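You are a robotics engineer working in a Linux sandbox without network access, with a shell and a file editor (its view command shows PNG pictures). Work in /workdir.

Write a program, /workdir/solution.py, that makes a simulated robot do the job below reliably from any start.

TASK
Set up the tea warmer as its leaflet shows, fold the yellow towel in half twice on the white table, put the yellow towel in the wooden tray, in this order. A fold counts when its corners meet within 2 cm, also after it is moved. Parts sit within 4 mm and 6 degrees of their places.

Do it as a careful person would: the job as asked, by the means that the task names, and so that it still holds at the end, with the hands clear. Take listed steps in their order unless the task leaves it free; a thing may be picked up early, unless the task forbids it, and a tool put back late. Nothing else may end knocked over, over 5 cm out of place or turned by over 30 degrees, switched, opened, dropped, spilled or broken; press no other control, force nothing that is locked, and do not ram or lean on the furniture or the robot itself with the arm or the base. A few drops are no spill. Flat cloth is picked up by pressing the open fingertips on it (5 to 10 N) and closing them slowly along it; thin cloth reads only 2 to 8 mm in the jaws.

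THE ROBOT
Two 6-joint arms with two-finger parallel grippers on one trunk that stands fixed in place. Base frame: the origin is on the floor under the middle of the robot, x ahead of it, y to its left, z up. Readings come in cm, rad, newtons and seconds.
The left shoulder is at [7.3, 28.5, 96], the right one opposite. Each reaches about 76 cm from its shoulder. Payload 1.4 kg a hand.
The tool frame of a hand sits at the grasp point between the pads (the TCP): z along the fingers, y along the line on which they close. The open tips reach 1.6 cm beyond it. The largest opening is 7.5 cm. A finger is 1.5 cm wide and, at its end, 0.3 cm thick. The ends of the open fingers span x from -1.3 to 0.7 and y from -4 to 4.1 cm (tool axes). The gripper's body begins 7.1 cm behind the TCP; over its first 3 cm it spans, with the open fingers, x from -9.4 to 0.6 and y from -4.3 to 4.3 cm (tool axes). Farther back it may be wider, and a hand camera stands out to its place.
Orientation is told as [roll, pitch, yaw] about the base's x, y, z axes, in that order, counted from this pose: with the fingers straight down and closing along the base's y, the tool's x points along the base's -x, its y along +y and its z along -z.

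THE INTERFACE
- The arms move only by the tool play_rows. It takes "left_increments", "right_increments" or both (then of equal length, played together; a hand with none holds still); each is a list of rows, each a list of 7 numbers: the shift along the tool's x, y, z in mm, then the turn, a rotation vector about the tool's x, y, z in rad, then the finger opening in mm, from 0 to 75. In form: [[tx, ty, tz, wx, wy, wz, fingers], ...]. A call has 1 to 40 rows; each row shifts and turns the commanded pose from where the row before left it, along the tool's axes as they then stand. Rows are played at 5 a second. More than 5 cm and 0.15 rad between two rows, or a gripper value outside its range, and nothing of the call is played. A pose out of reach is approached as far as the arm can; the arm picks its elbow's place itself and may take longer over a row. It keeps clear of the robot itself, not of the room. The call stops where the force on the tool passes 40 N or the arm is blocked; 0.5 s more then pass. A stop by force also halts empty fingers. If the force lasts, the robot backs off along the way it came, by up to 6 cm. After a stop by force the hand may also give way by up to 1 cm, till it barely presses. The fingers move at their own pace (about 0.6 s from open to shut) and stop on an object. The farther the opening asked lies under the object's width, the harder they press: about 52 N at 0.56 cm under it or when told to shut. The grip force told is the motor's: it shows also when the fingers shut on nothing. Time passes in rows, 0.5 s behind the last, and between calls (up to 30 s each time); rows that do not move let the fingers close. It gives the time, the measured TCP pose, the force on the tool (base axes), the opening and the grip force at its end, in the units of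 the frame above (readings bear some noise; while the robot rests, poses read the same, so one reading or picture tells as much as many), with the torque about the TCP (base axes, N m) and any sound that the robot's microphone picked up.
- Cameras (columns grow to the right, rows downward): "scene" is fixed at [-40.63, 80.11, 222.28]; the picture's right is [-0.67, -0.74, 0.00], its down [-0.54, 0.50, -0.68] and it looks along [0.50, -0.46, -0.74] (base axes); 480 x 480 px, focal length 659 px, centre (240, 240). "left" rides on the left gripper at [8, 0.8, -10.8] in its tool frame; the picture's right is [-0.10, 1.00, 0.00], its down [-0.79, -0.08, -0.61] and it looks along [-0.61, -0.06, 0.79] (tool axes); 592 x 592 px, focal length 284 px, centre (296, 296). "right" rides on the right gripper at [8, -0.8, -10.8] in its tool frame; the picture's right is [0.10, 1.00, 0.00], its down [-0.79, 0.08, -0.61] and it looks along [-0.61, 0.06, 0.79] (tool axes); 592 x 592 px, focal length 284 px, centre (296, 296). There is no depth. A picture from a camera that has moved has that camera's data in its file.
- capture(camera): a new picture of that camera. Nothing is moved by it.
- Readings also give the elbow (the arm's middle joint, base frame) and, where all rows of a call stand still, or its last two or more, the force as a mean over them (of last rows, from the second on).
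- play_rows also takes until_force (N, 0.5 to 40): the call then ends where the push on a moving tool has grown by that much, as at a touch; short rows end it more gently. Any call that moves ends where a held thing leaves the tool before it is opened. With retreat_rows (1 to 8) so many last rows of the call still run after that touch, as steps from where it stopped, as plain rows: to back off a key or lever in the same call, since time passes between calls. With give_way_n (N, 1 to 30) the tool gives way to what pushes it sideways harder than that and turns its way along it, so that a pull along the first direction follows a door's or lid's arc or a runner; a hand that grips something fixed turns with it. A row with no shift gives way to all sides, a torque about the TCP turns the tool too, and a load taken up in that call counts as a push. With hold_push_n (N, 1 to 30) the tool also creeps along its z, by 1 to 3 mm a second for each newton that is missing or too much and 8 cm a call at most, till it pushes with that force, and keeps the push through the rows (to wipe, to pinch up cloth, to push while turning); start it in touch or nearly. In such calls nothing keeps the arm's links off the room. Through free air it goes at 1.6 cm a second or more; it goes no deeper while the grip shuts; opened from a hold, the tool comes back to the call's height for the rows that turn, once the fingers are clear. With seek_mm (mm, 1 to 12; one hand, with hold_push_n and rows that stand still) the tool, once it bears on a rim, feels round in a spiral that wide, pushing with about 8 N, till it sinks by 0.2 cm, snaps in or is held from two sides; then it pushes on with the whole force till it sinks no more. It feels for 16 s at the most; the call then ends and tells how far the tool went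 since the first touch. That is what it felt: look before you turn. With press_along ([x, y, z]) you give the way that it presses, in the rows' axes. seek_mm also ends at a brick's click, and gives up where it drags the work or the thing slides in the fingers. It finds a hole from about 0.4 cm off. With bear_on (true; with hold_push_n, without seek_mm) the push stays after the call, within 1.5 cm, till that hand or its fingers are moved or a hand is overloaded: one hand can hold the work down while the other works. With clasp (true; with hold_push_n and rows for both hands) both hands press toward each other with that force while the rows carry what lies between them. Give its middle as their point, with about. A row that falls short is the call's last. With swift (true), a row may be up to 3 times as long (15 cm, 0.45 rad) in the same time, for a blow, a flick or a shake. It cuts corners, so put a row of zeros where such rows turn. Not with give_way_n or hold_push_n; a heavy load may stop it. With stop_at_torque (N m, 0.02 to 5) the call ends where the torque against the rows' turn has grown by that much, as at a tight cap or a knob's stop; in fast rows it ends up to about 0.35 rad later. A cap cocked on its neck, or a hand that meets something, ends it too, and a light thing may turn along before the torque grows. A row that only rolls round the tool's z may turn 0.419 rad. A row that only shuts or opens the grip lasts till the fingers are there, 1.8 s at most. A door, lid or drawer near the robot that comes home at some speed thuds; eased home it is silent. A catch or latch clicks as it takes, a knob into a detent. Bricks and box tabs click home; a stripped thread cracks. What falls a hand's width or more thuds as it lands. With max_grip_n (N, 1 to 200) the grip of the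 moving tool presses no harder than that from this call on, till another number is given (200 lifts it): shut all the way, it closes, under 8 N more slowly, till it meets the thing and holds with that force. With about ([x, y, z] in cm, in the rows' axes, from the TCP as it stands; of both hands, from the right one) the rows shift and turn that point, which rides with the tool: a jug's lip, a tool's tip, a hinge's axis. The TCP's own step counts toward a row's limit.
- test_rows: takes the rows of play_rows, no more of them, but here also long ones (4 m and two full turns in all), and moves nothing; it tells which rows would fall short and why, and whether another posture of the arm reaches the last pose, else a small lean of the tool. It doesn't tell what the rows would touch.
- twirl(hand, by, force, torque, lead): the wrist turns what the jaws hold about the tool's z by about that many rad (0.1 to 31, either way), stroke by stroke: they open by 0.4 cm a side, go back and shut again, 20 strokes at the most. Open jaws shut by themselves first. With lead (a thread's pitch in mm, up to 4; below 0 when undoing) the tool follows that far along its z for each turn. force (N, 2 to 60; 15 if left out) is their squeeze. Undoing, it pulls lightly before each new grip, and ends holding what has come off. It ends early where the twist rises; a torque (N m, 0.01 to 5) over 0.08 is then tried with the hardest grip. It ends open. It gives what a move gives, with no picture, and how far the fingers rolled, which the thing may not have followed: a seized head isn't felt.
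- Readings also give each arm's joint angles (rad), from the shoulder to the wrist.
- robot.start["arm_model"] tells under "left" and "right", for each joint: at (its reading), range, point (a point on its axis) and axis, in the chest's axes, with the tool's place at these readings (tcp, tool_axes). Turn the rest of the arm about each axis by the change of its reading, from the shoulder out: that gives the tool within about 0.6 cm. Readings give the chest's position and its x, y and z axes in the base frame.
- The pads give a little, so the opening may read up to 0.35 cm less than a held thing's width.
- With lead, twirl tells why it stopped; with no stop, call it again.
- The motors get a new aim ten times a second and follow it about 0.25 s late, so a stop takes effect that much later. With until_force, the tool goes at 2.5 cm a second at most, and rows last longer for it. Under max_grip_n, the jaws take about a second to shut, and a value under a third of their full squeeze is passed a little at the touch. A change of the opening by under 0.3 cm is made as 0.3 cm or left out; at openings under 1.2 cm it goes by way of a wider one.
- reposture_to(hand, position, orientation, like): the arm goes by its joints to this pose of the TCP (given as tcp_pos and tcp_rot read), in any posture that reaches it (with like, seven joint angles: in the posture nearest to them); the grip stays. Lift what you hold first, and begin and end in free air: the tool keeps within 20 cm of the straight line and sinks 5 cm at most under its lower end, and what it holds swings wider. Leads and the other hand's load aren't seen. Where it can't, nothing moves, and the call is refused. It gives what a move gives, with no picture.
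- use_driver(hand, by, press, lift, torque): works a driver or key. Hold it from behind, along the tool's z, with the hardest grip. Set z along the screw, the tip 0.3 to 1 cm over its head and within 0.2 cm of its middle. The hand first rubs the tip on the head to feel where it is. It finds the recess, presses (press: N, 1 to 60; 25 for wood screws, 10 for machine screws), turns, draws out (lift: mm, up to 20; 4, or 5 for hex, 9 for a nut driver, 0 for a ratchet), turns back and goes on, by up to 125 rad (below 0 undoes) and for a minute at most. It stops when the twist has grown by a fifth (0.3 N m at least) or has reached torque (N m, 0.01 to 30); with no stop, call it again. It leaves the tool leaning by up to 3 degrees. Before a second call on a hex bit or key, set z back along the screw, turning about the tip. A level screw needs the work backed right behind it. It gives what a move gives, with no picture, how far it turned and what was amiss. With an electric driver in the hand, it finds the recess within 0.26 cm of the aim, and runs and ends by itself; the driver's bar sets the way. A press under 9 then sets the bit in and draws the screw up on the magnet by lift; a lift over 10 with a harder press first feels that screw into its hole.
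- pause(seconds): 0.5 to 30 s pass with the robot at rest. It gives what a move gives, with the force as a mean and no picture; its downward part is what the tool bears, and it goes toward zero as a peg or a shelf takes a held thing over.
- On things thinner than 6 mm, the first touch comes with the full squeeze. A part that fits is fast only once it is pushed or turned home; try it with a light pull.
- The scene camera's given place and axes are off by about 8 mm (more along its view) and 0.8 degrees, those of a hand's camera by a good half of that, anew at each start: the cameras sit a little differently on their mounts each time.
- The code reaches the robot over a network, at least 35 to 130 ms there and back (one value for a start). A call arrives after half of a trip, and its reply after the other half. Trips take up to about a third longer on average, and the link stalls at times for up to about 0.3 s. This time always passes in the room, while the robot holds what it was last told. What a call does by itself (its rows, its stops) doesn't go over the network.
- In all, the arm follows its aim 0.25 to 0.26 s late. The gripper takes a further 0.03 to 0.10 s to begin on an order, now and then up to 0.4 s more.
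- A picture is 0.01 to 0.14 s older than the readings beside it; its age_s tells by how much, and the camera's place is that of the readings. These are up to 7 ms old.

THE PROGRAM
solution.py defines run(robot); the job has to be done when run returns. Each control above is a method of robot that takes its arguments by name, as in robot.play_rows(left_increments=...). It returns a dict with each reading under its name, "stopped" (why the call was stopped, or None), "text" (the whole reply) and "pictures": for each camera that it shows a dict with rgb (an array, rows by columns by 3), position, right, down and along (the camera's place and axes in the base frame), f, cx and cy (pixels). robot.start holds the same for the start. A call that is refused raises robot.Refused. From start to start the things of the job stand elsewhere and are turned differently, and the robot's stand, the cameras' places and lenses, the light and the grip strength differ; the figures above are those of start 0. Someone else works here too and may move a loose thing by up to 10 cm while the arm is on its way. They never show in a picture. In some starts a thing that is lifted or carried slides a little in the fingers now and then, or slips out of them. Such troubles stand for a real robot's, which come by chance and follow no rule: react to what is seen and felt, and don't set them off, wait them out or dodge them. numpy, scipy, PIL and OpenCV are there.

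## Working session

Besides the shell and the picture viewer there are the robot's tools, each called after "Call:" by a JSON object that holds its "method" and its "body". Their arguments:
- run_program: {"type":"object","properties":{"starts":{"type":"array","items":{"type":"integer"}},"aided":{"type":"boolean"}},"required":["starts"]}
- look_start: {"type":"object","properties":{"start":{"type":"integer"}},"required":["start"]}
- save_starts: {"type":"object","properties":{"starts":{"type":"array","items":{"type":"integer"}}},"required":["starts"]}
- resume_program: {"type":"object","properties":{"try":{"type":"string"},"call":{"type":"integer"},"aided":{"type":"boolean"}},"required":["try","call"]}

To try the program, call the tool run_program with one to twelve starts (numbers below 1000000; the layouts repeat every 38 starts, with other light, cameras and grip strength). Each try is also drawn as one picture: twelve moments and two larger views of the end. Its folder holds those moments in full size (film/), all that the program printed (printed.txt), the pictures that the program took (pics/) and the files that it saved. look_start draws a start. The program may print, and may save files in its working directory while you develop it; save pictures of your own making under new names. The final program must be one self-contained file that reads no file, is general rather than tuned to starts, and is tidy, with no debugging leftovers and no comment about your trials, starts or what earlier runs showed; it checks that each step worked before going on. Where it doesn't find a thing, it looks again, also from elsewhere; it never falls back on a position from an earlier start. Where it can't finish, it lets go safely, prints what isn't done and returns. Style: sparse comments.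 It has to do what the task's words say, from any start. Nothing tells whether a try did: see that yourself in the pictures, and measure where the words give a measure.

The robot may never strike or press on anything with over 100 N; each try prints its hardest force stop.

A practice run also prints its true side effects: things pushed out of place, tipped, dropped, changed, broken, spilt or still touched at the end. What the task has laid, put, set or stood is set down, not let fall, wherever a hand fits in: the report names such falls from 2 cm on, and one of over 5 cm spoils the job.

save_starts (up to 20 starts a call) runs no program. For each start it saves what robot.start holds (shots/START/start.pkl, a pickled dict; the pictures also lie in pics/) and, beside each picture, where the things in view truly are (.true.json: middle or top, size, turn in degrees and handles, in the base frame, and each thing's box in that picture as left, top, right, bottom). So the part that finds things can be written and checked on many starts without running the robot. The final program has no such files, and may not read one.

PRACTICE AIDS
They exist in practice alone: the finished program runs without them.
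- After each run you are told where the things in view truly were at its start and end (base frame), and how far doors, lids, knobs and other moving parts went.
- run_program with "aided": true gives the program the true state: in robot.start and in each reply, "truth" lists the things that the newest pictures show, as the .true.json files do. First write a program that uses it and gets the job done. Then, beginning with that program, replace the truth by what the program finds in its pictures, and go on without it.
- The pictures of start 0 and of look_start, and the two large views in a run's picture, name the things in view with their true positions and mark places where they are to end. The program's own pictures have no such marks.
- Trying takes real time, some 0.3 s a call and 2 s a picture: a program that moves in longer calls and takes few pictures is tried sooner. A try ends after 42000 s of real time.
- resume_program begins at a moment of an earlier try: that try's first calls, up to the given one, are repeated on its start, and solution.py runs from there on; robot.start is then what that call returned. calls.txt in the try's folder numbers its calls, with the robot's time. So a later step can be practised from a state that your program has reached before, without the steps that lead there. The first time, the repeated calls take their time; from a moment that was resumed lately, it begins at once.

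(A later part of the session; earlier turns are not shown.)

```bash
cd /workdir && cat src/f_cloth.py && sed -n 1,300p src/g_towel.py
```

```text
# ---------------------------------------------------------------- seeing the towel

MAP_ORIGIN, MAP_STEP, MAP_SHAPE = np.array([15.0, -45.0]), 0.15, (440, 720)
BY_OUTLINE = (('cloth', 1.0, 6.0), ('cloth', 0.25, 1.5))
BY_PATTERN = (('yellow', 0.2, 2.0), ('yellow', 0.05, 0.5))


def map_points(cells):
    return MAP_ORIGIN + np.asarray(cells) * MAP_STEP


def turned(points, degrees):
    return points @ turn(UP * np.radians(degrees))[:2, :2].T


def disc(radius):
    size = 2 * int(radius / MAP_STEP) + 1
    return cv2.getStructuringElement(cv2.MORPH_ELLIPSE, (size, size))


def morph(mask, operation, radius):
    return cv2.morphologyEx(mask.astype(np.uint8), operation, disc(radius)) > 0


def largest(mask):
    labels = ndimage.label(mask)[0]
    return mask & (labels == np.argmax(np.bincount(labels.ravel(), mask.ravel())))


def not_wood(image):
    r, g, b = cv2.split(image)
    return r - g - 0.55 * ((r + g) / 2 - b) < 0.025 * (r + g + b)


class Plan:
    """A picture laid on a level plane, rows along x and columns along y, with the towel marked."""

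    def __init__(self, view, free, z, brink):
        u, depth = view.project(np.insert(map_points(np.moveaxis(np.indices(MAP_SHAPE), 0, -1)), 2, z, axis=-1))
        self.seen = (depth > 1) & lookup(free, u, False)
        self.image = cv2.GaussianBlur(cv2.remap(view.image, (u - 0.5).astype(np.float32), None, cv2.INTER_LINEAR), (0, 0), 0.8)
        r, g, b = cv2.split(self.image)
        level = (r + g + b) / 3
        self.seen &= level > 0.2
        self.seen[:int((brink - MAP_ORIGIN[0]) / MAP_STEP)] = False
        yellow, red = (np.where(self.seen, v / (level + 0.05), 1).astype(np.float32) for v in ((r + g) / 2 - b, r - g))
        yellow, red = (v - cv2.erode(cv2.blur(v, (5, 5)), disc(2.2)) for v in (yellow, red))
        other = morph(self.seen & ((red > 0.55 * yellow + 0.08) | (g - r > 0.12 * level)), cv2.MORPH_OPEN, 0.2)
        yellow *= self.seen & ~morph(other, cv2.MORPH_DILATE, 0.4)
        crossings = morph(yellow > 0.36, cv2.MORPH_OPEN, 0.2)
        near = largest(morph(crossings, cv2.MORPH_DILATE, 2.2))
        stripes = morph(near & (yellow > 0.13), cv2.MORPH_OPEN, 0.2)
        self.cloth = largest(morph(morph(stripes, cv2.MORPH_CLOSE, 0.3), cv2.MORPH_CLOSE, 2.5))
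        self.yellow = yellow

    def at(self, mask, points):
        cells = np.round((points - MAP_ORIGIN) / MAP_STEP).astype(int)
        return mask[tuple(np.moveaxis(np.clip(cells, 0, np.array(MAP_SHAPE) - 1), -1, 0))]

    def edge(self, point, outward, half=2.0, span=7.0):
        """How far outward of the point the cloth ends; None where that is hidden."""
        steps = np.arange(-span, span, 0.1)
        lines = point + np.arange(-half, half + 0.1, 0.25)[:, None, None] * outward[::-1] * [1, -1] + steps[:, None] * outward
        cloth, seen = self.at(self.cloth, lines), self.at(self.seen, lines)
        last = len(steps) - 1 - cloth[:, ::-1].argmax(1)
        ends = [steps[j] for i, j in enumerate(last) if j < len(steps) - 6 and seen[i, max(j - 3, 0):j + 6].all()]
        return np.percentile(ends, 70) + 0.05 if len(ends) > 4 else None

    def box(self):
        """Near left, near right, far right and far left corner of the rectangle round the cloth."""
        box = cv2.boxPoints(cv2.minAreaRect(map_points(np.argwhere(self.cloth)).astype(np.float32)))
        return box[[np.argmax(box @ way) for way in ((-1, 1), (-1, -1), (1, -1), (1, 1))]].astype(float)

    def corner(self, corners, i, span=4.0):
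        """Corner i of a rough outline as the picture shows it; None where it is hidden."""
        point, axes = corners[i], unit(corners[i] - corners[[i - 1, i - 3]])
        for _ in range(2):
            beyond = [self.edge(point - 2.6 * other, outward, 2.0, span) for outward, other in (axes, axes[::-1])]
            if None in beyond:
                return None
            point = point + beyond @ axes
        return point

    def match(self, other, point, patch, guess, angle, stages):
        """Finds a patch round the point in another plan: the point's place there, the turn and the likeness."""
        patch = patch[self.at(self.seen, point + patch)]
        for layer, step, swing in stages:
            pattern, best = self.at(getattr(self, layer), point + patch), 0.0
            shifts = guess + step * np.array(list(product(range(-7, 8), repeat=2)))
            for trial in angle + swing * np.arange(-3, 4):
                points = shifts[:, None] + turned(patch, trial)
                seen = other.at(other.seen, points)
                count = seen.sum(1, keepdims=True)
                a, b = (seen * (v - (seen * v).sum(1, keepdims=True) / (count + 1e-9)) for v in (pattern, other.at(getattr(other, layer), points)))
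                likeness = (a * b).sum(1) / (norm(a, axis=1) * norm(b, axis=1) + 1e-9) * (count[:, 0] > 0.2 * len(patch))
                if likeness.max() > best:
                    guess, angle, best = shifts[likeness.argmax()], trial, likeness.max()
        return guess, angle, best


def grid(xs, ys, step):
    return np.array(list(product(np.arange(*xs, step), np.arange(*ys, step))))


# ---------------------------------------------------------------- the towel

TOWEL_SEARCH_POSES = [(42, 28, 101, 0, 20), (44, 16, 98, -25, 25), (38, 2, 98, -30, 15), (38, 34, 96, 25, 15),
                      (48, 40, 98, 10, 30), (30, 20, 100, 0, 0)]
PRESS = 9
CLEAR = 0.6
WIDE, NARROW = 4.2, 1.8  # the stroke of the jaws that pushes up a ridge
DROOP = ((1.2, 1.5, 1.8, 2.1, 2.5, 3.0, 4.0),  # for each length that juts over the rim: how far inside and how high it ends
         (0.3, 0.9, 1.5, 1.9, 2.1, 2.2, 3.2),
         (4.0, 3.5, 2.9, 2.2, 1.5, 0.8, 0.6))


def tip_pose(tip, *angles):
    return aim(tip - aim(0, *angles)[:3, :3] @ FINGERTIP, *angles)


def sidelong(tip, yaw, lean, roll, opening=0.0):
    """Pose of a hand that is rolled toward its left, by the tip of the lower finger."""
    R = Rot.from_euler('yxz', [-lean, -roll, yaw], degrees=True).as_matrix() @ DOWNWARD
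    return pose(tip - R @ (FINGERTIP + [0, opening and opening / 2 + 0.15, 0]), R)


def tip_of(arm):
    return apply(arm.pose, FINGERTIP)


def on_table(p, height=0.0):
    return np.r_[p[:2], TABLE + height]


def bearing_of(v):
    return np.degrees(np.arctan2(v[1], v[0]))


def leftward(v):
    return v[::-1] * [-1, 1]


def ordered(corners):
    return corners[[np.argmax(corners @ way) for way in ((-1, 1), (-1, -1), (1, -1), (1, 1))]]


def sides(C):
    """Depth and width of an outline."""
    return norm([C[3] + C[2] - C[1] - C[0], C[0] + C[3] - C[1] - C[2]], axis=1) / 2


class Sheet:
    """The towel as it was surveyed, and where it lies now."""

    def __init__(self, plan, corners, height):
        self.plan, self.height = plan, height
        self.origin = self.middle = corners.mean(0)
        self.outline, self.angle = corners - self.origin, 0.0

    def place(self, offsets):
        return self.middle + turned(offsets, self.angle)

    def follow(self, plan):
        patch = grid(*np.ptp(self.outline, axis=0)[:, None] * [-0.5, 0.5] + [-4, 4], 0.7)
        middle, angle, likeness = self.plan.match(plan, self.origin, patch, self.middle, self.angle, BY_OUTLINE)
        log('RESULT located', middle.round(1), round(angle, 1), round(likeness, 2))
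        if likeness > 0.75:
            self.middle, self.angle = middle, angle
        return likeness > 0.75

    def spot(self, plan, offset, guess, bearing):
        """Where the check pattern shows that point of the sheet to be."""
        patch = turned(grid((-3, 7), (-9, 9), 0.4), bearing)
        point, angle, likeness = self.plan.match(plan, self.origin + offset, patch, guess, self.angle, BY_PATTERN)
        log('   match', point - guess, round(angle - self.angle, 1), round(likeness, 2))
        return point


class Towel:
    def __init__(self, worker):
        self.worker, self.world, self.tray = worker, worker.world, worker.things['tray']
        self.left, self.right = worker.arms
        self.corners = self.sheet = self.size = None
        self.brink = None  # nearer than this, cloth may hang over the table's edge
        self.roll = {arm: 0.0 for arm in worker.arms}

    # -- seeing

    def plan(self, arm, view, height, brink=None):
        hiding = [thing for thing in self.world.known() if thing.colour != 'white']
        plan = Plan(view, self.world.rendering(view, arm, hiding)[1] == 0, TABLE + height, brink or self.brink or MAP_ORIGIN[0])
        debug_plan(self, plan)
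        return plan

    def see(self, arm, height=0.15):
        view = self.worker.look(arm)
        if arm is self.left and (self.tray.pose is None or self.tray in view.lost and view.sizes[self.tray] > 60):
            self.world.find(view, arm, self.tray, (25, 0), (78, 68))
        return self.plan(arm, view, height)

    def find(self):
        arm, largest_area = self.left, 0
        for distance, yaw in ((42, -45), (34, -20)):
            self.worker.travel(arm, self.worker.viewpoint(arm, self.worker.things['warmer'].pose[:3, 3] + 7 * UP, distance, yaw))
            self.worker.look(arm)
        for count, (x, y, z, yaw, lean) in enumerate(TOWEL_SEARCH_POSES):
            if count >= 4 and self.tray.pose is not None and self.corners is not None:
                return
            self.worker.travel(arm, aim((x, y, z), yaw, lean))
            plan = self.see(arm)
            arm.opening = 0.0
            if plan.cloth.sum() > max(largest_area, 3000):
                self.corners, largest_area = plan.box(), plan.cloth.sum()
        if self.tray.pose is None or self.corners is None:
            raise Failed('cannot find the ' + ('tray' if self.tray.pose is None else 'towel'))

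    def survey(self, height=0.15, tries=3):
        """Measures the towel's outline from above."""
        arm = self.left
        arm.opening = 0.0
        for yaw in (0, -20, 20)[:tries]:
            self.worker.travel(arm, self.worker.overview(arm, np.insert(self.corners, 2, TABLE, axis=1), yaw))
            plan = self.see(arm, height)
            if plan.cloth.sum() < 3000:
                self.find()
                continue
            self.corners = plan.box()
            corners = [plan.corner(self.corners, i) for i in range(4)]
            if all(corner is not None for corner in corners):
                self.corners = np.array(corners)
                debug_corners(self, 'survey')
                return plan
        debug_corners(self, 'rough')
        return plan

    def locate(self, arm):
        sheet, arm.opening = self.sheet, 0.0
        for distance, yaw in ((32, -45), (38, -20), (38, -70)):
            self.worker.travel(arm, self.worker.viewpoint(arm, on_table(sheet.middle + [2, 0]), distance, yaw * arm.sign))
            if sheet.follow(self.see(arm, sheet.height)):
                return
        raise Moved

    # -- handling

    def lean_for(self, arm, point, yaw, least=0):
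        """The least lean with which the fingertips get there."""
        leans = np.arange(least, 41, 4)
        room = arm.room([tip_pose(on_table(point, 1), yaw, lean) for lean in leans])
        return leans[np.argmax(np.r_[room[:-1], 1] > 0.08)]

    def hand_at(self, arm, point, height, yaw, least=0):
        return arm.within_reach([tip_pose(on_table(point, height), yaw, self.lean_for(arm, point, yaw, least))], FINGERTIP)[0]

    def press(self, arm, at, force=PRESS):
        self.worker.move(arm, raised(at, 2.2), 2.5)
        self.worker.settle(arm, raised(at, 0.9), 0.15, 0.4, 3)
        self.bear(arm, force)

    def bear(self, arm, force):
        """Presses down with both fingertips."""
        worker, options = self.worker, dict(hold_push_n=force, press_along=(-arm.pose[2, :3]).tolist())
        worker.jaws(arm, *[arm.opening] * 10, **options)
        slopes = [arm.pose[2, 1]]  # dev
        for _ in range(2):  # the push rolls the soft wrist, and one fingertip would not bear
            slope = arm.pose[2, 1] - np.radians(self.roll[arm])
            if abs(slope) > 0.004:
                level = nudged(arm.reading @ pose(FINGERTIP), np.r_[0, 0, 0, np.cross(UP, arm.pose[:3, 1]) * slope]) @ pose(-FINGERTIP)
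                worker.play({arm: rows_between(arm.reading, [level] * 2, [arm.opening] * 2, [2, 3])}, **options)
                slopes.append(arm.pose[2, 1])  # dev
        log('   press', arm.side, self.worker.robot.n, tip_of(arm).round(1), 'slope', np.degrees(slopes).round(1), arm.force[2])

    def ease(self, arms, height=0.2):
        """The arms are soft: this takes the push off till the fingertips are just clear."""
        clear = {arm: arm.pose[2, 3] + height for arm in arms}
        for _ in range(10):
            low = [arm for arm in arms if arm.pose[2, 3] < clear[arm]]
            if not low:
                return
            self.worker.follow({arm: [raised(arm.pose, max(0.35, arm.force[2] / 4 - 1))] for arm in low}, 1.0)

    def slide_jaws(self, arms, opening, pace=3, drift=np.zeros(3)):
        """Sets the jaws slowly, while the hand shifts by the drift for each cm that they close."""
        for _ in range(3):
            count, rows = max(int(pace * max(abs(arm.width - opening) for arm in arms)), 1), {}
            for arm in arms:
                arm.opening, widths = opening, np.r_[np.linspace(arm.width, opening, count + 1), [opening] * 3]
                steps = np.outer(-np.diff(widths), drift @ arm.pose[:3, :3])
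                rows[arm] = (10 * np.c_[steps, 0 * steps, widths[1:]]).tolist()
            if not self.worker.play(rows, max_grip_n=200):
                return

    def carry(self, paths, speed):
        self.worker.follow({arm: arm.within_reach(path, FINGERTIP) for arm, path in paths.items()}, speed)
        debug_hang(self, list(paths))

    def shove(self, arm, point, shift, swing=0.0):
        """Presses the open fingertips on the towel at that point, and moves and turns them."""
        worker, arm.opening, yaw = self.worker, 7.0, arm.bearing(point) - swing / 2
        lean = max(self.lean_for(arm, point, yaw), self.lean_for(arm, point + shift, yaw + swing))
        start = self.hand_at(arm, point, self.sheet.height, yaw, lean)
        worker.travel(arm, raised(start, 4))
        self.press(arm, start, 4 + abs(swing) / 16)
        tip, move = arm.pose @ pose(FINGERTIP), np.r_[shift * 1.1, 0, 0, 0, np.radians(swing)]
        self.carry({arm: [nudged(tip, move * s) @ pose(-FINGERTIP) for s in (0.25, 0.5, 0.75, 1)]}, 1.0)
        worker.lift(arm, 6)

    def slide(self, arm, goal, angle, near=2.0, straight=7.0):
        """Slides and turns the towel on the table."""
        sheet = self.sheet
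        for _ in range(6):
            if norm(goal - sheet.middle) < near and abs(angle - sheet.angle) < straight:
                return
            shift, swing = goal - sheet.middle, np.clip(1.1 * (angle - sheet.angle), -60, 60)
            self.shove(arm, sheet.middle + shift * (0.8 if abs(swing) < 10 else 0), shift, swing)
            sheet.middle, sheet.angle = sheet.middle + shift, sheet.angle + swing * 0.72
            self.locate(arm)
            result(self, 'slid %d' % swing)

    def smooth_out(self):
        """Pulls one half of the towel away from a ridge across its middle."""
        self.worker.park(self.right)
        way = np.array([1.0 if self.sheet.middle[0] < 43 else -1.0, 0])
        self.shove(self.left, self.sheet.middle + 6 * way, 6 * way)
        self.corners = self.sheet.place(self.sheet.outline) + 4 * way
        log('RESULT   flattened', (truth_of(self)[0][[3, 2], 0] - truth_of(self)[0][[0, 1], 0]).round(1), round(truth_of(self)[1]['top_z'] - 74, 1))

    def lay(self, grips, way, length, end, floors, trail=1.2, stretch=0.0, tilt=35):
        """Trails the hanging cloth down that way, so that the hands' middle ends at that place."""
        axis, starts = np.cross(UP, np.r_[way, 0]), {arm: T @ pose(FINGERTIP) for arm, T in grips.items()}
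        here = np.mean([T[:2, 3] for T in starts.values()], axis=0)

        def hand(arm, share, height):
            shift = end - way * trail * length * (1 - share) - here + stretch * unit(starts[arm][:2, 3] - here)
            return nudged(starts[arm], np.r_[shift, height + floors[arm] * share, axis * np.radians(tilt * share)]) @ pose(-FINGERTIP)

        self.carry({arm: [shifted(hand(arm, 0, length + 5.5), np.r_[-3 * way, 0])] for arm in grips}, 1.8)
        angles = np.radians((0, 20, 40, 55, 70, 90))
        self.carry({arm: [hand(arm, np.sin(a), 1.0 + (length - 0.5) * np.cos(a)) for a in angles] for arm in grips}, 1.0)

    def let_go(self, arms, forward, sweep=2.5, opening=3.0):
        """Opens the fingers and brushes the ridge over as they leave."""
        self.slide_jaws(arms, opening, 1)
        steps = np.c_[np.outer((sweep - 1, sweep, sweep + 1), forward), (0.3, 1.3, 5.0)]
        for arm in arms:
            clear = arm.pose[2, 3] + 4
            self.carry({arm: [shifted(arm.pose, step) for step in steps]}, 1.0)
            if arm.pose[2, 3] < clear:
                self.worker.lift(arm, 5)

    def press_on(self, arm, offset, bearing, bias):
        """Presses the open fingertips on either side of a point of the sheet."""
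        sheet, arm.opening = self.sheet, WIDE
        self.worker.travel(arm, self.hand_at(arm, sheet.place(offset), 9, bearing + sheet.angle))
        plan, before = self.see(arm, sheet.height), sheet.middle
        if not sheet.follow(plan) or norm(sheet.middle - before) > 3:
            raise Moved
        point = sheet.spot(plan, offset, sheet.place(offset), bearing)
        self.worker.move(arm, self.hand_at(arm, point, 3, bearing + sheet.angle))
        point = sheet.spot(self.glance(arm)[0], offset, point, bearing)
        self.press(arm, self.hand_at(arm, point + bias, sheet.height, bearing + sheet.angle))
        return point

    def glance(self, arm):
        return self.plan(arm, self.worker.picture(arm), self.sheet.height), tip_of(arm)[:2]

    def lopsided(self, arm, before, point):
        """How much more cloth has come in since an earlier glance under the finger along the tool's y than under the other."""
        plan, tip = self.glance(arm)
        amounts = []
        for outward in np.outer((1, -1), unit(arm.pose[:2, 1])):
            place = before.match(plan, point, turned(grid((3.5, 10), (-4, 4), 0.3), bearing_of(outward)), tip, 0, BY_PATTERN)[0]
            amounts.append((tip - place) @ outward)
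        log('RESULT fed', arm.side, round(self.roll[arm], 1), np.array(amounts))
        return amounts[0] - amounts[1]

    def seat(self, arm, offset, bearing):
        """Presses on the sheet, till the place is right and a short stroke of the jaws shows that both fingertips bear."""
        gain, last, bias = 1.0, 0.0, np.zeros(2)
        for _ in range(8):
            point = self.press_on(arm, offset, bearing, bias)
            plan, tip = self.glance(arm)
            miss = self.sheet.spot(plan, offset, point, bearing) - tip
            log('RESULT miss', arm.side, miss, bias)
            if abs(miss @ arm.pose[:2, 1]) > 0.3:
                bias = np.clip(bias + 0.7 * miss, -1, 1)
            else:
                self.slide_jaws([arm], WIDE - 0.9)
                slip = np.clip(self.lopsided(arm, plan, tip) / 0.9, -1, 1)
                if abs(slip) < 0.4:
                    return plan, tip
                self.slide_jaws([arm], WIDE)
                gain *= 0.6 if slip * last < 0 else 1
                self.roll[arm], last = self.roll[arm] + gain * slip, slip
            self.worker.lift(arm, 6)
        raise Failed('cannot get a hold on the towel')

    def gather(self, offsets, bearing):
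        """Pushes up a ridge between two points of the sheet, and grips it at both; false if that came out uneven."""
        arms = list(offsets)
        before = {arm: self.seat(arm, offsets[arm], bearing - 90 * arm.sign) for arm in arms}
        self.slide_jaws(arms, NARROW)
```

```bash
cd /workdir && sed -n 301,600p src/g_towel.py
```

```text
        slips = {arm: self.lopsided(arm, *before[arm]) for arm in arms}
        self.ease(arms, CLEAR)
        if max(map(abs, slips.values())) < 0.7:
            self.slide_jaws(arms, 0.0)
            self.carry({arm: [raised(arm.pose, 2)] for arm in arms}, 1.0)
            misfits = [self.uneven(arm, self.sheet.place(offsets[arm]) - self.sheet.middle) for arm in arms]
            C = truth_of(self)[0]  # dev
            log('RESULT held', [arm.width for arm in arms], 'seen', np.round(misfits, 1), 'true', np.round([2 * tip_of(arms[0])[0] - C[0, 0] - C[3, 0], 2 * tip_of(arms[1])[0] - C[1, 0] - C[2, 0]], 1), 'span', (C[[3, 2], 0] - C[[0, 1], 0]).round(1), 'y', (C[[0, 1], 1] - C[[3, 2], 1]).round(1))
            if max(map(abs, misfits)) < 0.85 and min(arm.width for arm in arms) > 0.12 and not debug_again(self):
                return True
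            self.carry({arm: [raised(arm.pose, -1.5)] for arm in arms}, 1.0)
        self.slide_jaws(arms, WIDE, 1)
        for arm in arms:
            self.roll[arm] += 0.3 * slips[arm]
            self.worker.lift(arm, 6)
        return False

    def uneven(self, arm, outward):
        """How much farther the gathered towel reaches on one side of the fingers than on the other."""
        plan, tip = self.plan(arm, self.worker.picture(arm), 0.15, MAP_ORIGIN[0]), tip_of(arm)[:2]
        outward = unit(outward)
        ends = [plan.edge(tip - 1.5 * outward + 12.5 * way, way, span=4.5) for way in np.outer((1, -1), arm.sign * leftward(outward))]
        return np.inf if None in ends else ends[0] - ends[1]

    def rim(self, x):
        """The point of the inner edge of the tray's right wall at that x, and the way into the tray."""
        inward = heading(wrap(yaw_of(self.tray.pose), 180) + 90)[:2]
        point = self.tray.pose[:2, 3] - 9.9 * inward
        return point - leftward(inward) * (x - point[0]) / inward[1], inward

    def within_both_reach(self, offsets, bearing):
        """The farthest place for the towel's middle where both hands get at it."""
        sheet = self.sheet
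        point, inward = self.rim(sheet.middle[0])
        aside = np.clip(((point - sheet.middle) @ inward - self.size[1] / 2 - 1.2) / 2, 0, 1)  # away from the dish
        for pull in np.arange(0, 9.5, 0.5):
            goal = sheet.middle + [-pull, aside]
            poses = [self.hand_at(arm, goal + offsets[arm], z, bearing - 90 * arm.sign) for arm in offsets for z in (0, 5)]
            if self.world.clearance(poses, 5.0).min() > 1.3 and min(-T[2, 2] for T in poses) > 0.88:
                break
        return goal

    def lift_by_middle(self, inset=2.0, askew=12):
        """Brings the towel within reach of both hands, which then take it at the middle of its sides."""
        arms = self.worker.arms
        for _ in range(5):
            sheet = self.sheet = Sheet(self.survey(), self.corners, 0.15)
            self.brink, self.size = self.brink or self.corners[:2, 0].min() - 4, sides(self.corners)
            side = (sheet.outline[0] + sheet.outline[3]) / 2
            offsets, bearing = {arm: arm.sign * (side - inset * unit(side)) - [0.1, 0.5] for arm in arms}, bearing_of(side) - 90 - askew
            try:
                self.slide(self.left, self.within_both_reach(offsets, bearing), 0)
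                if self.gather(offsets, bearing):
                    return
                self.smooth_out()
            except Moved:
                log('RESULT ! towel moved')
                self.worker.withdraw()
                self.find()
        raise Failed('cannot gather the towel')

    def first_fold(self, jut=2.3):
        """Both hands gather a ridge across the middle, lift it and lay the hanging towel down toward the robot."""
        worker, arms = self.worker, self.worker.arms
        self.find()
        self.lift_by_middle()
        C = self.sheet.outline
        side, half = (C[0] + C[3]) / 2, norm(C[3] + C[2] - C[1] - C[0]) / 4
        crease = max(self.brink + 5, self.tray.pose[0, 3] - 16, 32)
        point, left = self.rim(crease + half / 2)
        forward, tips = -leftward(left), [tip_of(arm) for arm in arms]
        end = point + left * (jut - norm(side)) - forward * (half / 2 - 2)
        square = upright(np.mean(tips, axis=0), bearing_of(left) - bearing_of(tips[0] - tips[1])) @ pose(-np.mean(tips, axis=0))
        grips = {arm: raised(square @ arm.pose, -2) for arm in arms}
        self.carry({arm: [raised(arm.pose, z) for z in (0.5 * half, half + 1)] for arm in arms}, 1.8)
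        self.lay(grips, -forward, half - 2, end, {self.left: 2.5, self.right: 0}, stretch=0.4)
        self.let_go(arms, -forward, 1.5, 2.0)
        self.corners = end + np.array([(0, 1), (0, -1), (1, -1), (1, 1)]) * [half, norm(side)] @ np.array([forward, left]) - 2 * forward
        worker.park(self.right)
        self.corners = self.strip()
        if abs(sides(self.corners) - self.size * [0.5, 1] + [0, jut]).max() > 3:
            raise Failed('the first fold came out askew')

    def strip(self):
        """The once folded towel's corners, taken from the part that lies flat."""
        plan = self.survey(0.4, 1)
        point, inward = self.rim(self.corners[:, 0].mean())
        plan.cloth &= (map_points(np.moveaxis(np.indices(MAP_SHAPE), 0, -1)) - point) @ inward < -9
        C = plan.box()
        left = unit(C[0] + C[3] - C[1] - C[2])
        C[[0, 3]] += np.outer((point - C[[0, 3]]) @ inward / (left @ inward), left)
        log('RESULT strip', sides(C).round(1), C.ravel().round(1), truth_of(self)[0][:, :2].ravel())
        return C

    def jut(self, x):
        """How much of the lower layer juts over the tray's rim at that x, as seen from inside the tray."""
        view = self.worker.look(self.left, self.tray)
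        (point, inward), along, lengths = self.rim(x), np.arange(-5, 5, 0.1), np.arange(1.2, 4, 0.05)
        inside, height = (np.interp(lengths, DROOP[0], values) for values in DROOP[1:])
        places = np.r_[point, TABLE] - along[:, None, None] * np.r_[leftward(inward), 0] + np.c_[np.outer(inside, inward), height]
        cloth = not_wood(cv2.remap(view.image, (view.project(places)[0] - 0.5).astype(np.float32), None, cv2.INTER_LINEAR))
        im = view.rgb.copy()  # dev
        for q, c in zip(view.project(places)[0][::10, ::4].reshape(-1, 2), cloth[::10, ::4].ravel()): cv2.circle(im, (int(q[0]), int(q[1])), 1, (0, 0, 255) if c else (255, 0, 0), -1)  # dev
        cv2.imwrite('plan_%03d.jpg' % self.worker.robot.n, im[:330, 150:480, ::-1])  # dev
        juts = 1.2 + 0.05 * cloth.sum(1)
        log('RESULT jut', self.worker.robot.n, np.round([np.median(juts[abs(along - a) < 0.8]) for a in (-4, -2, 0, 2, 4)], 2), 'true', truth_of(self)[0][[0, 3], 0] - x, (truth_of(self)[0][[0, 3], :2] - point) @ inward, truth_of(self)[0][[0, 3], 2] - 74, 'cam', ((view.pose[:2, 3] - point) @ inward).round(1), (view.pose[2, 3] - 74).round(1))
        return np.median(juts[abs(along) < 1.5])

    def shift_strip(self, x, distance):
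        """Draws the towel that much farther over the rim, or back from it."""
        worker, arm = self.worker, self.left
        point, inward = self.rim(x + 1)
        arm.opening, at = 0.0, self.hand_at(arm, point - (9 if distance > 0 else 26) * inward, 0.4, bearing_of(inward) - 90, 12)
        worker.travel(arm, raised(at, 4))
        self.press(arm, at, 4)
        before = arm.pose  # dev
        way = inward * np.sign(distance)
        goal = shifted(arm.pose, np.r_[way * (abs(distance) + 0.3), 0])
        for _ in range(3):
            if gap(arm.pose, goal)[:2] @ way > 0.1:
                worker.move(arm, goal, 0.5)
        log('RESULT drawn', round(distance, 2), (arm.pose - before)[:3, 3])
        worker.lift(arm, 6)

    def scoop(self, x, lean, roll=55, opening=3.6, best=1.8, low=1.4):
        """Slips one finger under the end that lies on the tray's rim, and grips both layers."""
        worker, arm, missed = self.worker, self.left, False

        def hand(u, z):
            point, inward = self.rim(x)
            return sidelong(on_table(point + u * inward, z), bearing_of(inward) - 90, lean, roll, opening)

        for attempt in range(8):
            arm.opening = opening
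            worker.travel(arm, hand(6, 4))
            excess = self.jut(x) - best
            if excess > 0.4 and attempt % 4 < 3:  # a longer end droops, and the finger would only push it away
                self.shift_strip(x, -min(excess, 1.2))
            elif excess < -0.5 + 0.4 * missed and attempt % 4 < 3:
                self.shift_strip(x, 0.8)
                missed = False
            else:
                worker.move(arm, hand(3.2, 2.8))
                worker.settle(arm, hand(3.2, low), 0.2, 0.2)
                debug_scoop(self, x, 'start')
                worker.move(arm, hand(0.15, low), 0.5)
                debug_scoop(self, x, 'in')
                self.slide_jaws([arm], 0.0, 2, np.r_[self.rim(x)[1], 0] * np.cos(np.radians(roll)) / 2)
                debug_scoop(self, x, 'shut')
                if arm.width > 0.13:
                    return
                self.slide_jaws([arm], 1.5, 2)
                worker.move(arm, hand(4.5, 2.8), 0.8)
                missed = True
        raise Failed('cannot get a hold on the end of the towel')

    def overhang(self, arm, forward, hold, guess):
        """How far beyond the fingertips the held flap will end, by its stripes right under the camera."""
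        sheet, (plan, tip) = self.sheet, (self.see(arm, 1.3), tip_of(arm)[:2])
        C, back = sheet.outline, (tip - apply(arm.pose, arm.mount[:3, 3])[:2]) @ forward
        left = unit(C[0] + C[3])
        point, angle = C[0] + hold * unit(C[3] - C[0]) - (back + guess) * left, bearing_of(forward) - bearing_of(left)
        place, twist, likeness = sheet.plan.match(plan, sheet.origin + point, grid((-2, 5), (-3.5, 3.5), 0.25), tip - back * forward, angle, BY_PATTERN)
        beyond = (place + turned(C[0] - point, angle) - tip) @ forward
        log('RESULT overhang', round(guess, 1), round(beyond, 2), (place - tip + back * forward).round(2), round(twist - angle), round(likeness, 2), 'back', round(back, 1))
        return beyond if likeness > 0.4 else guess

    def second_fold(self, hold=9.6, h=8, lag=45, flap=3.6, land=1.5, sweep=4.5, aside=-1.3, stroke=1.6, stroke2=2.3):
        """The left hand takes the end off the rim and carries it over to the other end."""
        arm, C = self.left, self.corners.copy()
        forward, across = unit(C[1] + C[2] - C[0] - C[3]), unit(C[1] - C[2])
        yaw, lean, rolls = bearing_of(forward) + 90, 20, np.arange(15, 32, 4)
        room = arm.room([sidelong(on_table(C[2] + hold * across - 3 * forward, 3), yaw, lean, roll) for roll in rolls])
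        roll = rolls[np.argmax(np.r_[room[:-1], 1] > 0.15)]

        def hand(point, ahead, z, roll=lag):
            return sidelong(on_table(point + ahead * forward, z), yaw, lean, roll)

        self.scoop(C[3, 0] - hold - 0.2, lean)
        start = tip_of(arm)[:2]
        self.carry({arm: [hand(start, *step) for step in ((0, 6), (2, h - 1), (6, h), (16, h - 1))]}, 1.5)
        seen = self.see(arm, 0.4).corner(C, 2, 6.0)
        log('RESULT far corner', roll, C[2] - truth_of(self)[0][2, :2], seen is not None and seen - truth_of(self)[0][2, :2])
        end = (C[2] if seen is None else seen) + (hold + aside) * across
        self.carry({arm: [hand(end, -flap - 5, 4.5), hand(end, -flap - 1.8, 2.3)]}, 1.0)
        flap = self.overhang(arm, forward, hold + aside, flap)
        goal = end - forward * (flap - 0.1)
        self.carry({arm: [hand(goal, -0.2, 2.3)]}, 0.5)
        self.carry({arm: [hand(goal, 0, 2.1, roll), hand(goal, 0, land, roll)]}, 1.0)
        tip = tip_of(arm)  # dev
        self.let_go([arm], forward, sweep)
        log('RESULT landed', (tip - on_table(goal)).round(1), (truth_of(self)[0] - tip)[:, :2].ravel().round(1))
        result(self, 'released')
        arm.opening, edge = 0.0, end - (hold + aside - 2) * across
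        self.carry({arm: [hand(edge, ahead, z, 32) for ahead, z in ((-1, 7), (-8, 6), (-7, stroke + 0.3), (0.5, stroke), (1.5, 6))]}, 1.2)
        result(self, 'stroked')
        edge = edge + across * (norm(C[1] - C[2]) - 6)
        self.carry({arm: [hand(edge, ahead, z, 32) for ahead, z in ((-10, 6), (-10, stroke2 + 0.8), (-6, stroke2 + 0.1), (0, stroke2), (1.5, 6))]}, 1.2)
        C[[0, 3]] = (C[[0, 3]] + C[[1, 2]]) / 2
        self.corners = C
        self.sheet = Sheet(self.survey(0.8, 1), self.corners, 0.8)
        log('RESULT folded', sides(self.corners).round(1))
        if abs(sides(self.corners) - self.size / 2).max() > 3:
            raise Failed('the second fold came out askew')

    def turn_round(self, push=3):
        """Turns the folded towel's first crease toward the tray: drawn by that side, the layers stay together."""
        sheet = self.sheet
        C, (point, inward) = self.corners, self.rim(sheet.middle[0])
        arm = min(self.worker.arms, key=lambda arm: norm(sheet.middle - arm.points[0, :2]) - 2 * arm.sign)
        log('RESULT turning', arm.side, sheet.middle, C.ravel().round(1))
        if arm is self.right:
            self.worker.park(self.left)
        goal = sheet.middle + [np.clip(self.tray.pose[0, 3] - sheet.middle[0], -push, push), 0]
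        try:
            self.slide(arm, goal, wrap(bearing_of(inward) - bearing_of(C[0] + C[1] - C[2] - C[3])), 5, 12)
        except Moved:
            self.worker.withdraw()
            return self.find()
        self.corners = ordered(sheet.place(sheet.outline))
        if arm is self.right:
            self.worker.park(arm)

    def take(self, inside, roll, opening=3.6):
        """Slips one finger along the table under the folded towel's left side, and grips all its layers."""
        worker, arm, C = self.worker, self.left, self.corners
        out, point = unit(C[0] + C[3] - C[1] - C[2]), (C[0] + C[3]) / 2
        arm.opening, yaw = 0.0, bearing_of(out) - 90
        worker.travel(arm, worker.viewpoint(arm, on_table(point - 2 * out), 22, yaw - 90))
        beyond = self.see(arm, 0.8).edge(point, out)
        if beyond is None:
            return False
        point, arm.opening = point + out * beyond, opening

        def hand(ahead, z):
            return arm.within_reach([sidelong(on_table(point + out * ahead, z), yaw, 15, roll, opening)], FINGERTIP)[0]

        worker.travel(arm, hand(2, 5))
        worker.move(arm, hand(1.2, 2))
        worker.settle(arm, hand(1.2, 0.6), 0.2, 0.3, 2)
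        push = dict(hold_push_n=2, press_along=(-arm.pose[2, :3]).tolist())
        T = arm.pose  # dev
        worker.jaws(arm, *[opening] * 6, **push)
        log('RESULT touched', round(beyond, 1), (arm.pose - T)[:3, 3], arm.force)
        worker.move(arm, shifted(arm.pose, np.r_[-out * (1.2 + inside), 0]), 0.5, **push)
        log('RESULT under', (arm.pose - T)[:3, 3], arm.force)
        debug_picture(self, arm)
        self.ease([arm])
        self.slide_jaws([arm], 0.0, 2)
        log('RESULT taken', arm.width); result(self, 'taken')
        if arm.width > 0.15:
            return True
        worker.jaws(arm, opening, opening)
        worker.move(arm, hand(2, 5))
        return False

    def into_tray(self, roll=58, inside=1.2, high=5.5, final=14.7):
        """Draws the folded towel over the rim."""
        arm, lean = self.left, 15
        self.turn_round()
        result(self, 'turned')
        for deeper in (0, 0.5, 1.0):
            if self.take(inside + deeper, roll):
                break
            self.survey(0.8)
        else:
            raise Failed('cannot get a hold on the folded towel')
        middle = self.tray.pose[0, 3]
        rim, inward = self.rim(np.clip(tip_of(arm)[0], middle - 1, middle + 1))

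        def over(u, z, roll):
            return sidelong(on_table(rim + u * inward, z), bearing_of(inward) - 90, lean, roll)

        self.carry({arm: [raised(arm.pose, 1), over(-7, 3, roll), over(-2, high, roll), over(8, high, roll)]}, 1.2)
        result(self, 'on rim')
        self.carry({arm: [over(final + 0.8, high - 0.5, roll)]}, 1.2)
        result(self, 'inside')
        self.carry({arm: [over(final + 0.2, 3, 25), over(final, 1.8, 20)]}, 1.0)
        self.slide_jaws([arm], 1.6, 1)
        self.carry({arm: [shifted(arm.pose, np.r_[inward * u, z]) for u, z in ((1, 1.5), (3.5, 3.5), (5, 8))]}, 1.0)
        log('RESULT tail', ((truth_of(self)[0][:, :2] - rim) @ inward).round(1), truth_of(self)[0][:, 2] - 74)
        for _ in range(3):
            covered, draped = self.in_tray()
            log('RESULT in tray', round(covered, 2), round(draped, 2))
            if covered < 0.3:
                break
            if draped < 0.1:
                return
            self.shove(arm, self.tray.pose[:2, 3] + inward, 2 * inward)
        raise Failed('the towel does not lie inside the tray')

    def in_tray(self):
        """The shares of the tray's floor and of its right wall's top that are covered."""
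        arm, (point, inward) = self.left, self.rim(self.tray.pose[0, 3])
        arm.opening = 0.0
        self.worker.travel(arm, self.worker.viewpoint(arm, on_table(point + 5 * inward), 28, 20))
        view, axes = self.worker.look(arm), np.array([leftward(inward), inward])
        places = (np.insert(point + grid((-12, 12), across, 0.3) @ axes, 2, TABLE + z, axis=1) for across, z in (((1, 19), 1), ((-0.4, -0.2), 2.5)))
        return [np.mean(lookup(not_wood(view.image), view.project(X)[0])) for X in places]
```

```bash
cd /workdir && cat dev/x20.py dev/x21.py && cat dev/rec.py | head -150 && cat tools/build.sh tools/res.sh tools/rb.sh tools/ed.py
```

```text
_run = run
def run(robot):
    _run(Rec(robot))
def run(robot):
    robot = Rec(robot)
    try:
        if 'STATE' in globals():
            w = load_state(robot, STATE); t = Towel(w); t.corners = w.corners; unkeep(t, w)
            if w.things['teapot'].pose[2, 3] < 77: pretend(w)
        else:
            w = quick_start(robot); t = Towel(w); debug_step(w, None, t, 5)
        for k, step in ((1, t.first_fold), (2, t.second_fold), (3, t.into_tray)):
            if FROM <= k <= UPTO:
                step(**K.get(k, {})); debug_step(w, None, t, 5 - k)
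    except Exception:
        log(traceback.format_exc()); print(traceback.format_exc()[-100:])
FROM, UPTO, K = 1, 3, {}


# ======== development wrapper ========
import pickle, time, traceback
np.set_printoptions(precision=2, suppress=True, linewidth=220)
_LOG = open('dev.txt', 'w', buffering=1)
def log(*a): print(*a, file=_LOG)
def _strip(r):
    r = dict(r)
    if 'pictures' in r: r['pictures'] = {c: {k: v for k, v in p.items() if k != 'rgb'} for c, p in r['pictures'].items()}
    return r
class Rec:
    def __init__(s, robot):
        s.r = robot; s.start = robot.start; s.Refused = robot.Refused; s.n = 0; s.truth = {}
        s.f = open('rec.pkl', 'wb'); pickle.dump(robot.start, s.f); s.note(robot.start)
    def note(s, r):
        s.seen = [t['name'] for t in r.get('truth') or []]
        for t in r.get('truth') or []: s.truth[t['name']] = t
    def __getattr__(s, name):
        def call(**k):
            t = time.time(); s.n += 1
            r = getattr(s.r, name)(**k); s.note(r)
            pickle.dump((name, k, _strip(r)), s.f); s.f.flush()
            if name == 'play_rows':
                o = {a: b for a, b in k.items() if 'incre' not in a and a != 'press_along'}
                for h in ('left', 'right'):
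                    if h + '_increments' in k:
                        log(f'  #{s.n} t{r["clock"]:.0f} {h[0]} n{len(k[h+"_increments"])}', np.array(r[h + '_tcp_pos']), np.degrees(r[h + '_tcp_rot']).round(0), 'F', r[h + '_force'], 'w', r[h + '_width'], r[h + '_finger_force'], o or '', (r['stopped'] or (r['text'].split('arm can: ')[1] if 'arm can: ' in r['text'] else ''))[:75], r.get('sound') or '', f'{time.time()-t:.1f}s')
            else: log(f'  #{s.n}', name, k, f'{time.time()-t:.1f}s')
            return r
        return call
_NAMES={'green tea warmer':'warmer','tealight':'tealight','cross grate':'grate','green teapot':'teapot','ginger piece':'ginger','steel infuser':'infuser','blooming tea ball':'ball','green teapot lid':'lid'}
def _overlay(view):
    im = view.rgb[:400].copy()
    for th, E in view.edges_before.items():
        if th.pose is None: continue
        T = th.place; u, n, a = image_normals(view, apply(T, E[:, :3]), E[:, 3:6] @ T[:3, :3].T)
        e, b = edge_offsets(view.image, u, n, E[:, 6:], np.full(len(E), 3.)); ok = (b > .04) & (abs(e) < .6 + 1.5 * np.hypot(.35, .025 * norm(a, axis=1)))
        for q, k in zip(u, ok): cv2.circle(im, (int(q[0]), int(q[1])), 1, (0, 0, 255) if k else (255, 0, 0), -1)
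    return im
def debug_look(worker, arm, view):
    log('     met', ' '.join(f'{t.name[:5]}:{m:.2f}/{len(view.edges.get(t, []))}' for t, m in view.met.items()), 'lost' if view.lost else '', [t.name for t in view.lost] or '')
    cv2.imwrite(f'ov_{worker.robot.n:03d}.jpg', _overlay(view)[..., ::-1], [1, 88])
def log_truth(robot, worker):
    T = {_NAMES[n]: t for n, t in robot.truth.items() if n in _NAMES}
    if 'warmer' in T:
        w = np.array(T['warmer']['centre']); out = []
        for n, z in dict(tealight=-1.1, grate=2.3, teapot=7.3, ginger=4.2, infuser=8.9, ball=7.6, lid=13.0).items():
            if n in T:
                d = np.array(T[n]['centre']) - w - [0, 0, z] - (.18 * heading(T[n]['yaw']) if n == 'teapot' else 0)
                if norm(d[:2]) < 5: out.append(f"{n[:5]}:{d[0]:.1f},{d[1]:.1f},{d[2]:.1f}" + (f" y{wrap(T[n]['yaw'] - T['warmer']['yaw'], 90):.0f}" if n in ('grate', 'teapot') else '') + (f" t{T[n]['tilt']}" if T[n]['tilt'] else ''))
        log('TRUTH', ' | '.join(out))
def save_state(worker, name='state.pkl'):
    keys = ('errors', 'mount', 'white', 'opening', 'held')
    pickle.dump(dict(n=worker.robot.n, start={k: v for k, v in worker.robot.start.items() if k != 'pictures'}, cov=worker.world.cov, corners=getattr(worker, 'corners', None), keep=getattr(worker, 'keep', None), arms=[{k: getattr(a, k) for k in keys} for a in worker.arms], things={n: t.pose for n, t in worker.things.items()}), open(name, 'wb'))
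    log('STATE', name, 'call', worker.robot.n)
def load_state(robot, path):
    import base64, zlib; S = pickle.loads(zlib.decompress(base64.b64decode(path))); now = robot.start; robot.start = S['start']
    worker = Worker(robot); worker.world.cov = S['cov']; worker.corners = S.get('corners'); worker.keep = S.get('keep')
    for a, d in zip(worker.arms, S['arms']):
        a.__dict__.update(d)
        if a.side + '_tcp_pos' in now: a.read(now)
    for n, T in S['things'].items(): worker.things[n].pose = T
    robot.start = dict(S['start'], **now); robot.n = S['n']
    return worker
#!/bin/sh
cd /workdir; x=$1; shift; cat src/*.py dev/rec.py dev/lab.py dev/$x.py > solution.py; for l in "$@"; do echo "$l" >> solution.py; done; python -m py_compile solution.py
#!/bin/sh
# res.sh [run number] [pattern to drop]
cd /workdir; n=${1:-$(ls runs | tail -1 | cut -c1-3)}
for d in runs/${n}_*; do echo "== $d"; grep -E "^RESULT|Error|Failed|STATE" $d/dev.txt | grep -vE "${2:-located|fed|STATE}" | sed 's/^RESULT //; s/  */ /g; s/\[ /[/g; s/ \]/]/g' | cut -c1-170; done
#!/bin/sh
# rb.sh xN run/state.pkl [lines]
cd /workdir; x=$1; st=$2; shift; shift; tools/build.sh $x "$@"; python tools/emb.py $st >> solution.py
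def sub(path, old, new, count=1):
    path = {'A':'src/a_core.py','B':'src/b_shapes.py','C':'src/c_vision.py','D':'src/d_motion.py','E':'src/e_tea.py','F':'src/f_cloth.py','G':'src/g_towel.py'}.get(path, path)
    s = open(path).read()
    assert old in s, (path, old)
    open(path, 'w').write(s.replace(old, new, count))
```

```bash
cd /workdir && cat dev/lab.py && cat tools/final.py && ls runs | tail -14 && ls runs/092_start0
```

```text
STARTS={0: [20.0, -52.1, 98.9, 27.4, -0.1, 96.8], 1: [30.7, -24.6, 103.2, 27.0, 4.5, 100.8], 2: [22.2, -50.5, 96.8, 26.5, 6.3, 96.8], 3: [29.6, -15.5, 99.3, 30.4, 13.8, 101.1], 4: [34.8, -18.7, 96.8, 30.6, 13.2, 96.8], 5: [21.8, -50.9, 96.7, 27.1, 3.4, 96.8], 6: [32.2, -36.0, 96.8, 27.1, -0.9, 96.8], 7: [20.0, -52.4, 96.8, 27.3, 1.1, 96.8], 8: [31.8, -30.9, 96.8, 26.8, 5.2, 96.8], 9: [31.4, -30.0, 96.8, 27.1, 3.3, 96.8], 10: [18.1, -53.7, 102.2, 27.3, 0.8, 96.9], 11: [24.9, -47.7, 96.7, 31.4, 11.3, 96.8], 12: [32.5, -28.5, 99.1, 27.3, 2.0, 96.9], 13: [24.2, -48.4, 96.7, 30.9, 12.2, 96.8], 14: [18.8, -53.0, 96.8, 27.3, 0.9, 96.8], 15: [23.8, -49.2, 96.6, 31.4, 11.3, 96.8], 16: [18.2, -53.0, 96.8, 27.2, 2.6, 96.8], 17: [31.0, -24.4, 101.9, 27.0, 4.1, 96.8], 18: [18.8, -52.8, 96.7, 27.4, 1.2, 96.8], 19: [31.9, -28.8, 96.8, 27.2, 2.3, 96.8], 20: [31.2, -24.1, 96.8, 26.7, 5.0, 96.7], 21: [31.6, -39.7, 96.8, 26.9, -4.2, 96.8], 22: [33.1, -21.7, 96.8, 26.6, 5.9, 96.8], 23: [17.1, -53.5, 96.8, 27.2, -1.3, 96.9], 24: [33.7, -28.6, 96.8, 26.8, 5.2, 96.9], 25: [32.8, -21.9, 99.7, 26.5, 6.3, 100.6], 26: [18.6, -52.8, 96.8, 27.2, 2.5, 96.9], 27: [24.4, -48.7, 96.7, 31.6, 11.2, 96.8], 28: [30.5, -25.0, 102.6, 26.7, 5.9, 100.8], 29: [32.5, -30.9, 96.8, 27.3, 1.9, 99.1], 30: [30.8, -24.7, 96.8, 27.2, 2.8, 96.8], 31: [31.1, -24.2, 96.8, 32.1, 8.9, 96.8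], 32: [34.5, -31.0, 96.8, 27.0, 4.5, 96.8], 33: [23.4, -49.0, 96.8, 31.9, 9.7, 96.8], 34: [26.0, -46.8, 101.0, 30.6, 13.7, 99.5], 35: [21.2, -51.0, 96.8, 27.2, 1.9, 96.9], 36: [31.9, -23.2, 103.0, 27.0, 4.2, 96.8], 37: [30.3, -25.2, 102.1, 26.6, 6.5, 96.8]}
def which(robot):
    p = np.r_[robot.start['right_tcp_pos'], robot.start['left_tcp_pos']]
    return min(STARTS, key=lambda s: norm(p - STARTS[s]))
def debug_picture(t, arm): t.worker.robot.capture(camera=arm.side)
def debug_plan(t, p):
    im = np.clip(p.image * 200, 0, 255).astype(np.uint8) * p.seen[..., None]
    im[p.cloth & ~morph(p.cloth, cv2.MORPH_ERODE, .15)] = (255, 0, 0)
    cv2.imwrite(f'plan_{t.worker.robot.n:03d}.jpg', im[::-1, ::-1, ::-1])
def truth_of(t):
    r = t.worker.robot; T = r.truth.get('yellow towel', dict(own_corners=np.zeros((4, 3)), top_z=0)); return np.array(T['own_corners']), T
def debug_corners(t, tag):
    C, T = truth_of(t); log('TOWEL', tag, 'mine', t.corners.ravel().round(1), 'true', C.ravel().round(1), 'top', T['top_z'], 'open', T.get('lies_open'))
def result(t, tag):
    C, T = truth_of(t); d = lambda a, b: (C[a] - C[b]).round(1)
    log('RESULT', tag, '#', t.worker.robot.n, '0-3', d(0, 3), '1-2', d(1, 2)[:2], *(('flap', (C[0] + C[3] - C[1] - C[2])[:2].round(1) / 2, 'max', norm(C[:, None] - C, axis=2).max().round(1)) if tag != 'fold1' else ()), 'top', round(T['top_z'] - 74, 1))
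def quick_start(robot):
    """Calibrates the right arm on the loose parts and pretends that the stack stands."""
    w = Worker(robot); w.calibrate(w.left); w.calibrate(w.right); w.park(w.left); tea = TeaWarmer(w)
    for x, y, z, yaw, lean in SEARCH_POSES[:3] + [(42, -14, 98, 25, 20), (34, -8, 96, -15, 5)]:
        w.travel(w.right, aim((x, y, z), yaw, lean)); tea.look()
    w.park(w.right); pretend(w); return w
def pretend(w):
    real = w.world.clearance; th = w.things
    def clearance(*a, **k):
        keep = th['teapot'].pose, th['lid'].pose; c = th['warmer'].pose[:3, 3]
        th['teapot'].pose, th['lid'].pose = upright(c + 5.38 * UP, -135), pose(c + 13.6 * UP)
        r = real(*a, **k); th['teapot'].pose, th['lid'].pose = keep; return r
    w.world.clearance = clearance
def debug_scoop(self, x, tag):
    worker, arm = self.worker, self.left
    debug_picture(self, arm); point, inward = self.rim(x); tip = apply(arm.pose, FINGERTIP + [0, arm.width / 2 + .15, 0]); T = truth_of(self)[0]
    log('RESULT  ', worker.robot.n, tag, 'tip', np.round([(tip[:2] - point) @ inward, tip[2] - 74], 2), 'c0', np.round([(T[0, :2] - point) @ inward, T[0, 2] - 74], 1), 'c3', np.round([(T[3, :2] - point) @ inward, T[3, 2] - 74], 1), arm.width)
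def debug_step(w, tea, t, left):
    k = 5 - left
    if 1 <= k <= 3: result(t, ('fold1', 'fold2', 'end')[k - 1])
    if k in (0, 4): w.robot.capture(camera='scene'); log_truth(w.robot, w)
    w.corners = t.corners; w.keep = t.brink, pack_sheet(t.sheet), t.size; save_state(w, 'state%d.pkl' % k)
def debug_hang(t, arms, stopped=None):
    for arm in arms: debug_picture(t, arm)
    m = np.mean([tip_of(a) for a in arms], axis=0)
    log('   hang', t.worker.robot.n, (m - [0, 0, 74]).round(1), [a.width for a in arms], stopped or '', (truth_of(t)[0] - on_table(m)).ravel().round(1))
def pack_sheet(s):
    if s is None: return None
    d = dict(s.__dict__); p = d.pop('plan'); d['_plan'] = dict(seen=p.seen, cloth=p.cloth, yellow=np.uint8(np.clip(p.yellow * morph(p.cloth, cv2.MORPH_DILATE, 1) * 40, 0, 255))); return d
def unkeep(t, w):
    if w.keep: t.brink = w.keep[0]; t.size = w.keep[2] if len(w.keep) > 2 else np.array([30.1, 36.3])
    if w.keep and len(w.keep) > 1 and w.keep[1]:
        d = dict(w.keep[1]); p = Plan.__new__(Plan); p.__dict__.update(d.pop('_plan')); p.yellow = p.yellow / 40.; t.sheet = Sheet.__new__(Sheet); t.sheet.__dict__.update(d, plan=p)

TRIALS = []
def debug_again(t):
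    if not TRIALS: return False
    globals().update(TRIALS.pop(0)); return True
"""Writes the program without its development lines to the given path."""
import glob,re,sys
s=''.join(open(f).read() for f in sorted(glob.glob('/workdir/src/*.py')))
s=s.replace(' and not debug_again(self)','')
out=[l for l in s.split('\n') if not (re.match(r'\s*(log|result|debug_\w+|log_truth)\(',l) or l.endswith('# dev'))]
open(sys.argv[1],'w').write('\n'.join(out).rstrip('\n')+'\n')
090_start8
091_start8
092_start0
092_start10
092_start11
092_start12
092_start13
092_start21
092_start25
092_start26
092_start32
092_start36
092_start4
092_start6
calls.txt
dev.txt
film
film.png
ov_005.jpg
ov_007.jpg
ov_009.jpg
ov_011.jpg
ov_013.jpg
ov_016.jpg
ov_018.jpg
ov_020.jpg
ov_022.jpg
ov_024.jpg
ov_026.jpg
ov_028.jpg
ov_030.jpg
ov_032.jpg
ov_034.jpg
ov_038.jpg
ov_040.jpg
ov_042.jpg
ov_045.jpg
ov_048.jpg
ov_050.jpg
ov_052.jpg
ov_054.jpg
ov_056.jpg
ov_058.jpg
ov_060.jpg
ov_062.jpg
ov_066.jpg
ov_068.jpg
ov_070.jpg
ov_073.jpg
ov_075.jpg
ov_078.jpg
ov_080.jpg
ov_082.jpg
ov_086.jpg
ov_088.jpg
ov_092.jpg
ov_094.jpg
ov_096.jpg
ov_100.jpg
ov_104.jpg
ov_106.jpg
ov_110.jpg
ov_115.jpg
ov_117.jpg
ov_120.jpg
ov_123.jpg
ov_125.jpg
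ov_127.jpg
ov_129.jpg
ov_131.jpg
ov_133.jpg
ov_135.jpg
ov_137.jpg
ov_140.jpg
ov_143.jpg
ov_147.jpg
ov_150.jpg
ov_152.jpg
ov_154.jpg
ov_157.jpg
ov_159.jpg
ov_161.jpg
ov_163.jpg
ov_165.jpg
ov_167.jpg
ov_171.jpg
ov_175.jpg
ov_178.jpg
ov_181.jpg
ov_183.jpg
ov_185.jpg
ov_187.jpg
ov_189.jpg
ov_191.jpg
ov_193.jpg
ov_195.jpg
ov_197.jpg
ov_199.jpg
ov_203.jpg
ov_206.jpg
ov_208.jpg
ov_210.jpg
ov_212.jpg
ov_214.jpg
ov_216.jpg
ov_218.jpg
ov_220.jpg
ov_224.jpg
ov_226.jpg
ov_229.jpg
ov_233.jpg
ov_235.jpg
ov_237.jpg
ov_239.jpg
ov_241.jpg
ov_243.jpg
ov_245.jpg
ov_247.jpg
ov_258.jpg
ov_260.jpg
ov_274.jpg
ov_284.jpg
ov_327.jpg
ov_329.jpg
ov_339.jpg
ov_342.jpg
ov_355.jpg
ov_365.jpg
ov_374.jpg
ov_377.jpg
ov_399.jpg
ov_400.jpg
ov_401.jpg
ov_403.jpg
ov_405.jpg
pics
plan_237.jpg
plan_239.jpg
plan_241.jpg
plan_243.jpg
plan_245.jpg
plan_247.jpg
plan_258.jpg
plan_260.jpg
plan_262.jpg
plan_268.jpg
plan_270.jpg
plan_274.jpg
plan_276.jpg
plan_280.jpg
plan_282.jpg
plan_284.jpg
plan_286.jpg
plan_292.jpg
plan_294.jpg
plan_296.jpg
plan_297.jpg
plan_309.jpg
plan_310.jpg
plan_327.jpg
plan_329.jpg
plan_339.jpg
plan_342.jpg
plan_355.jpg
plan_365.jpg
plan_374.jpg
plan_377.jpg
printed.txt
rec.pkl
solution.py
state0.pkl
state1.pkl
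state2.pkl
state3.pkl
```

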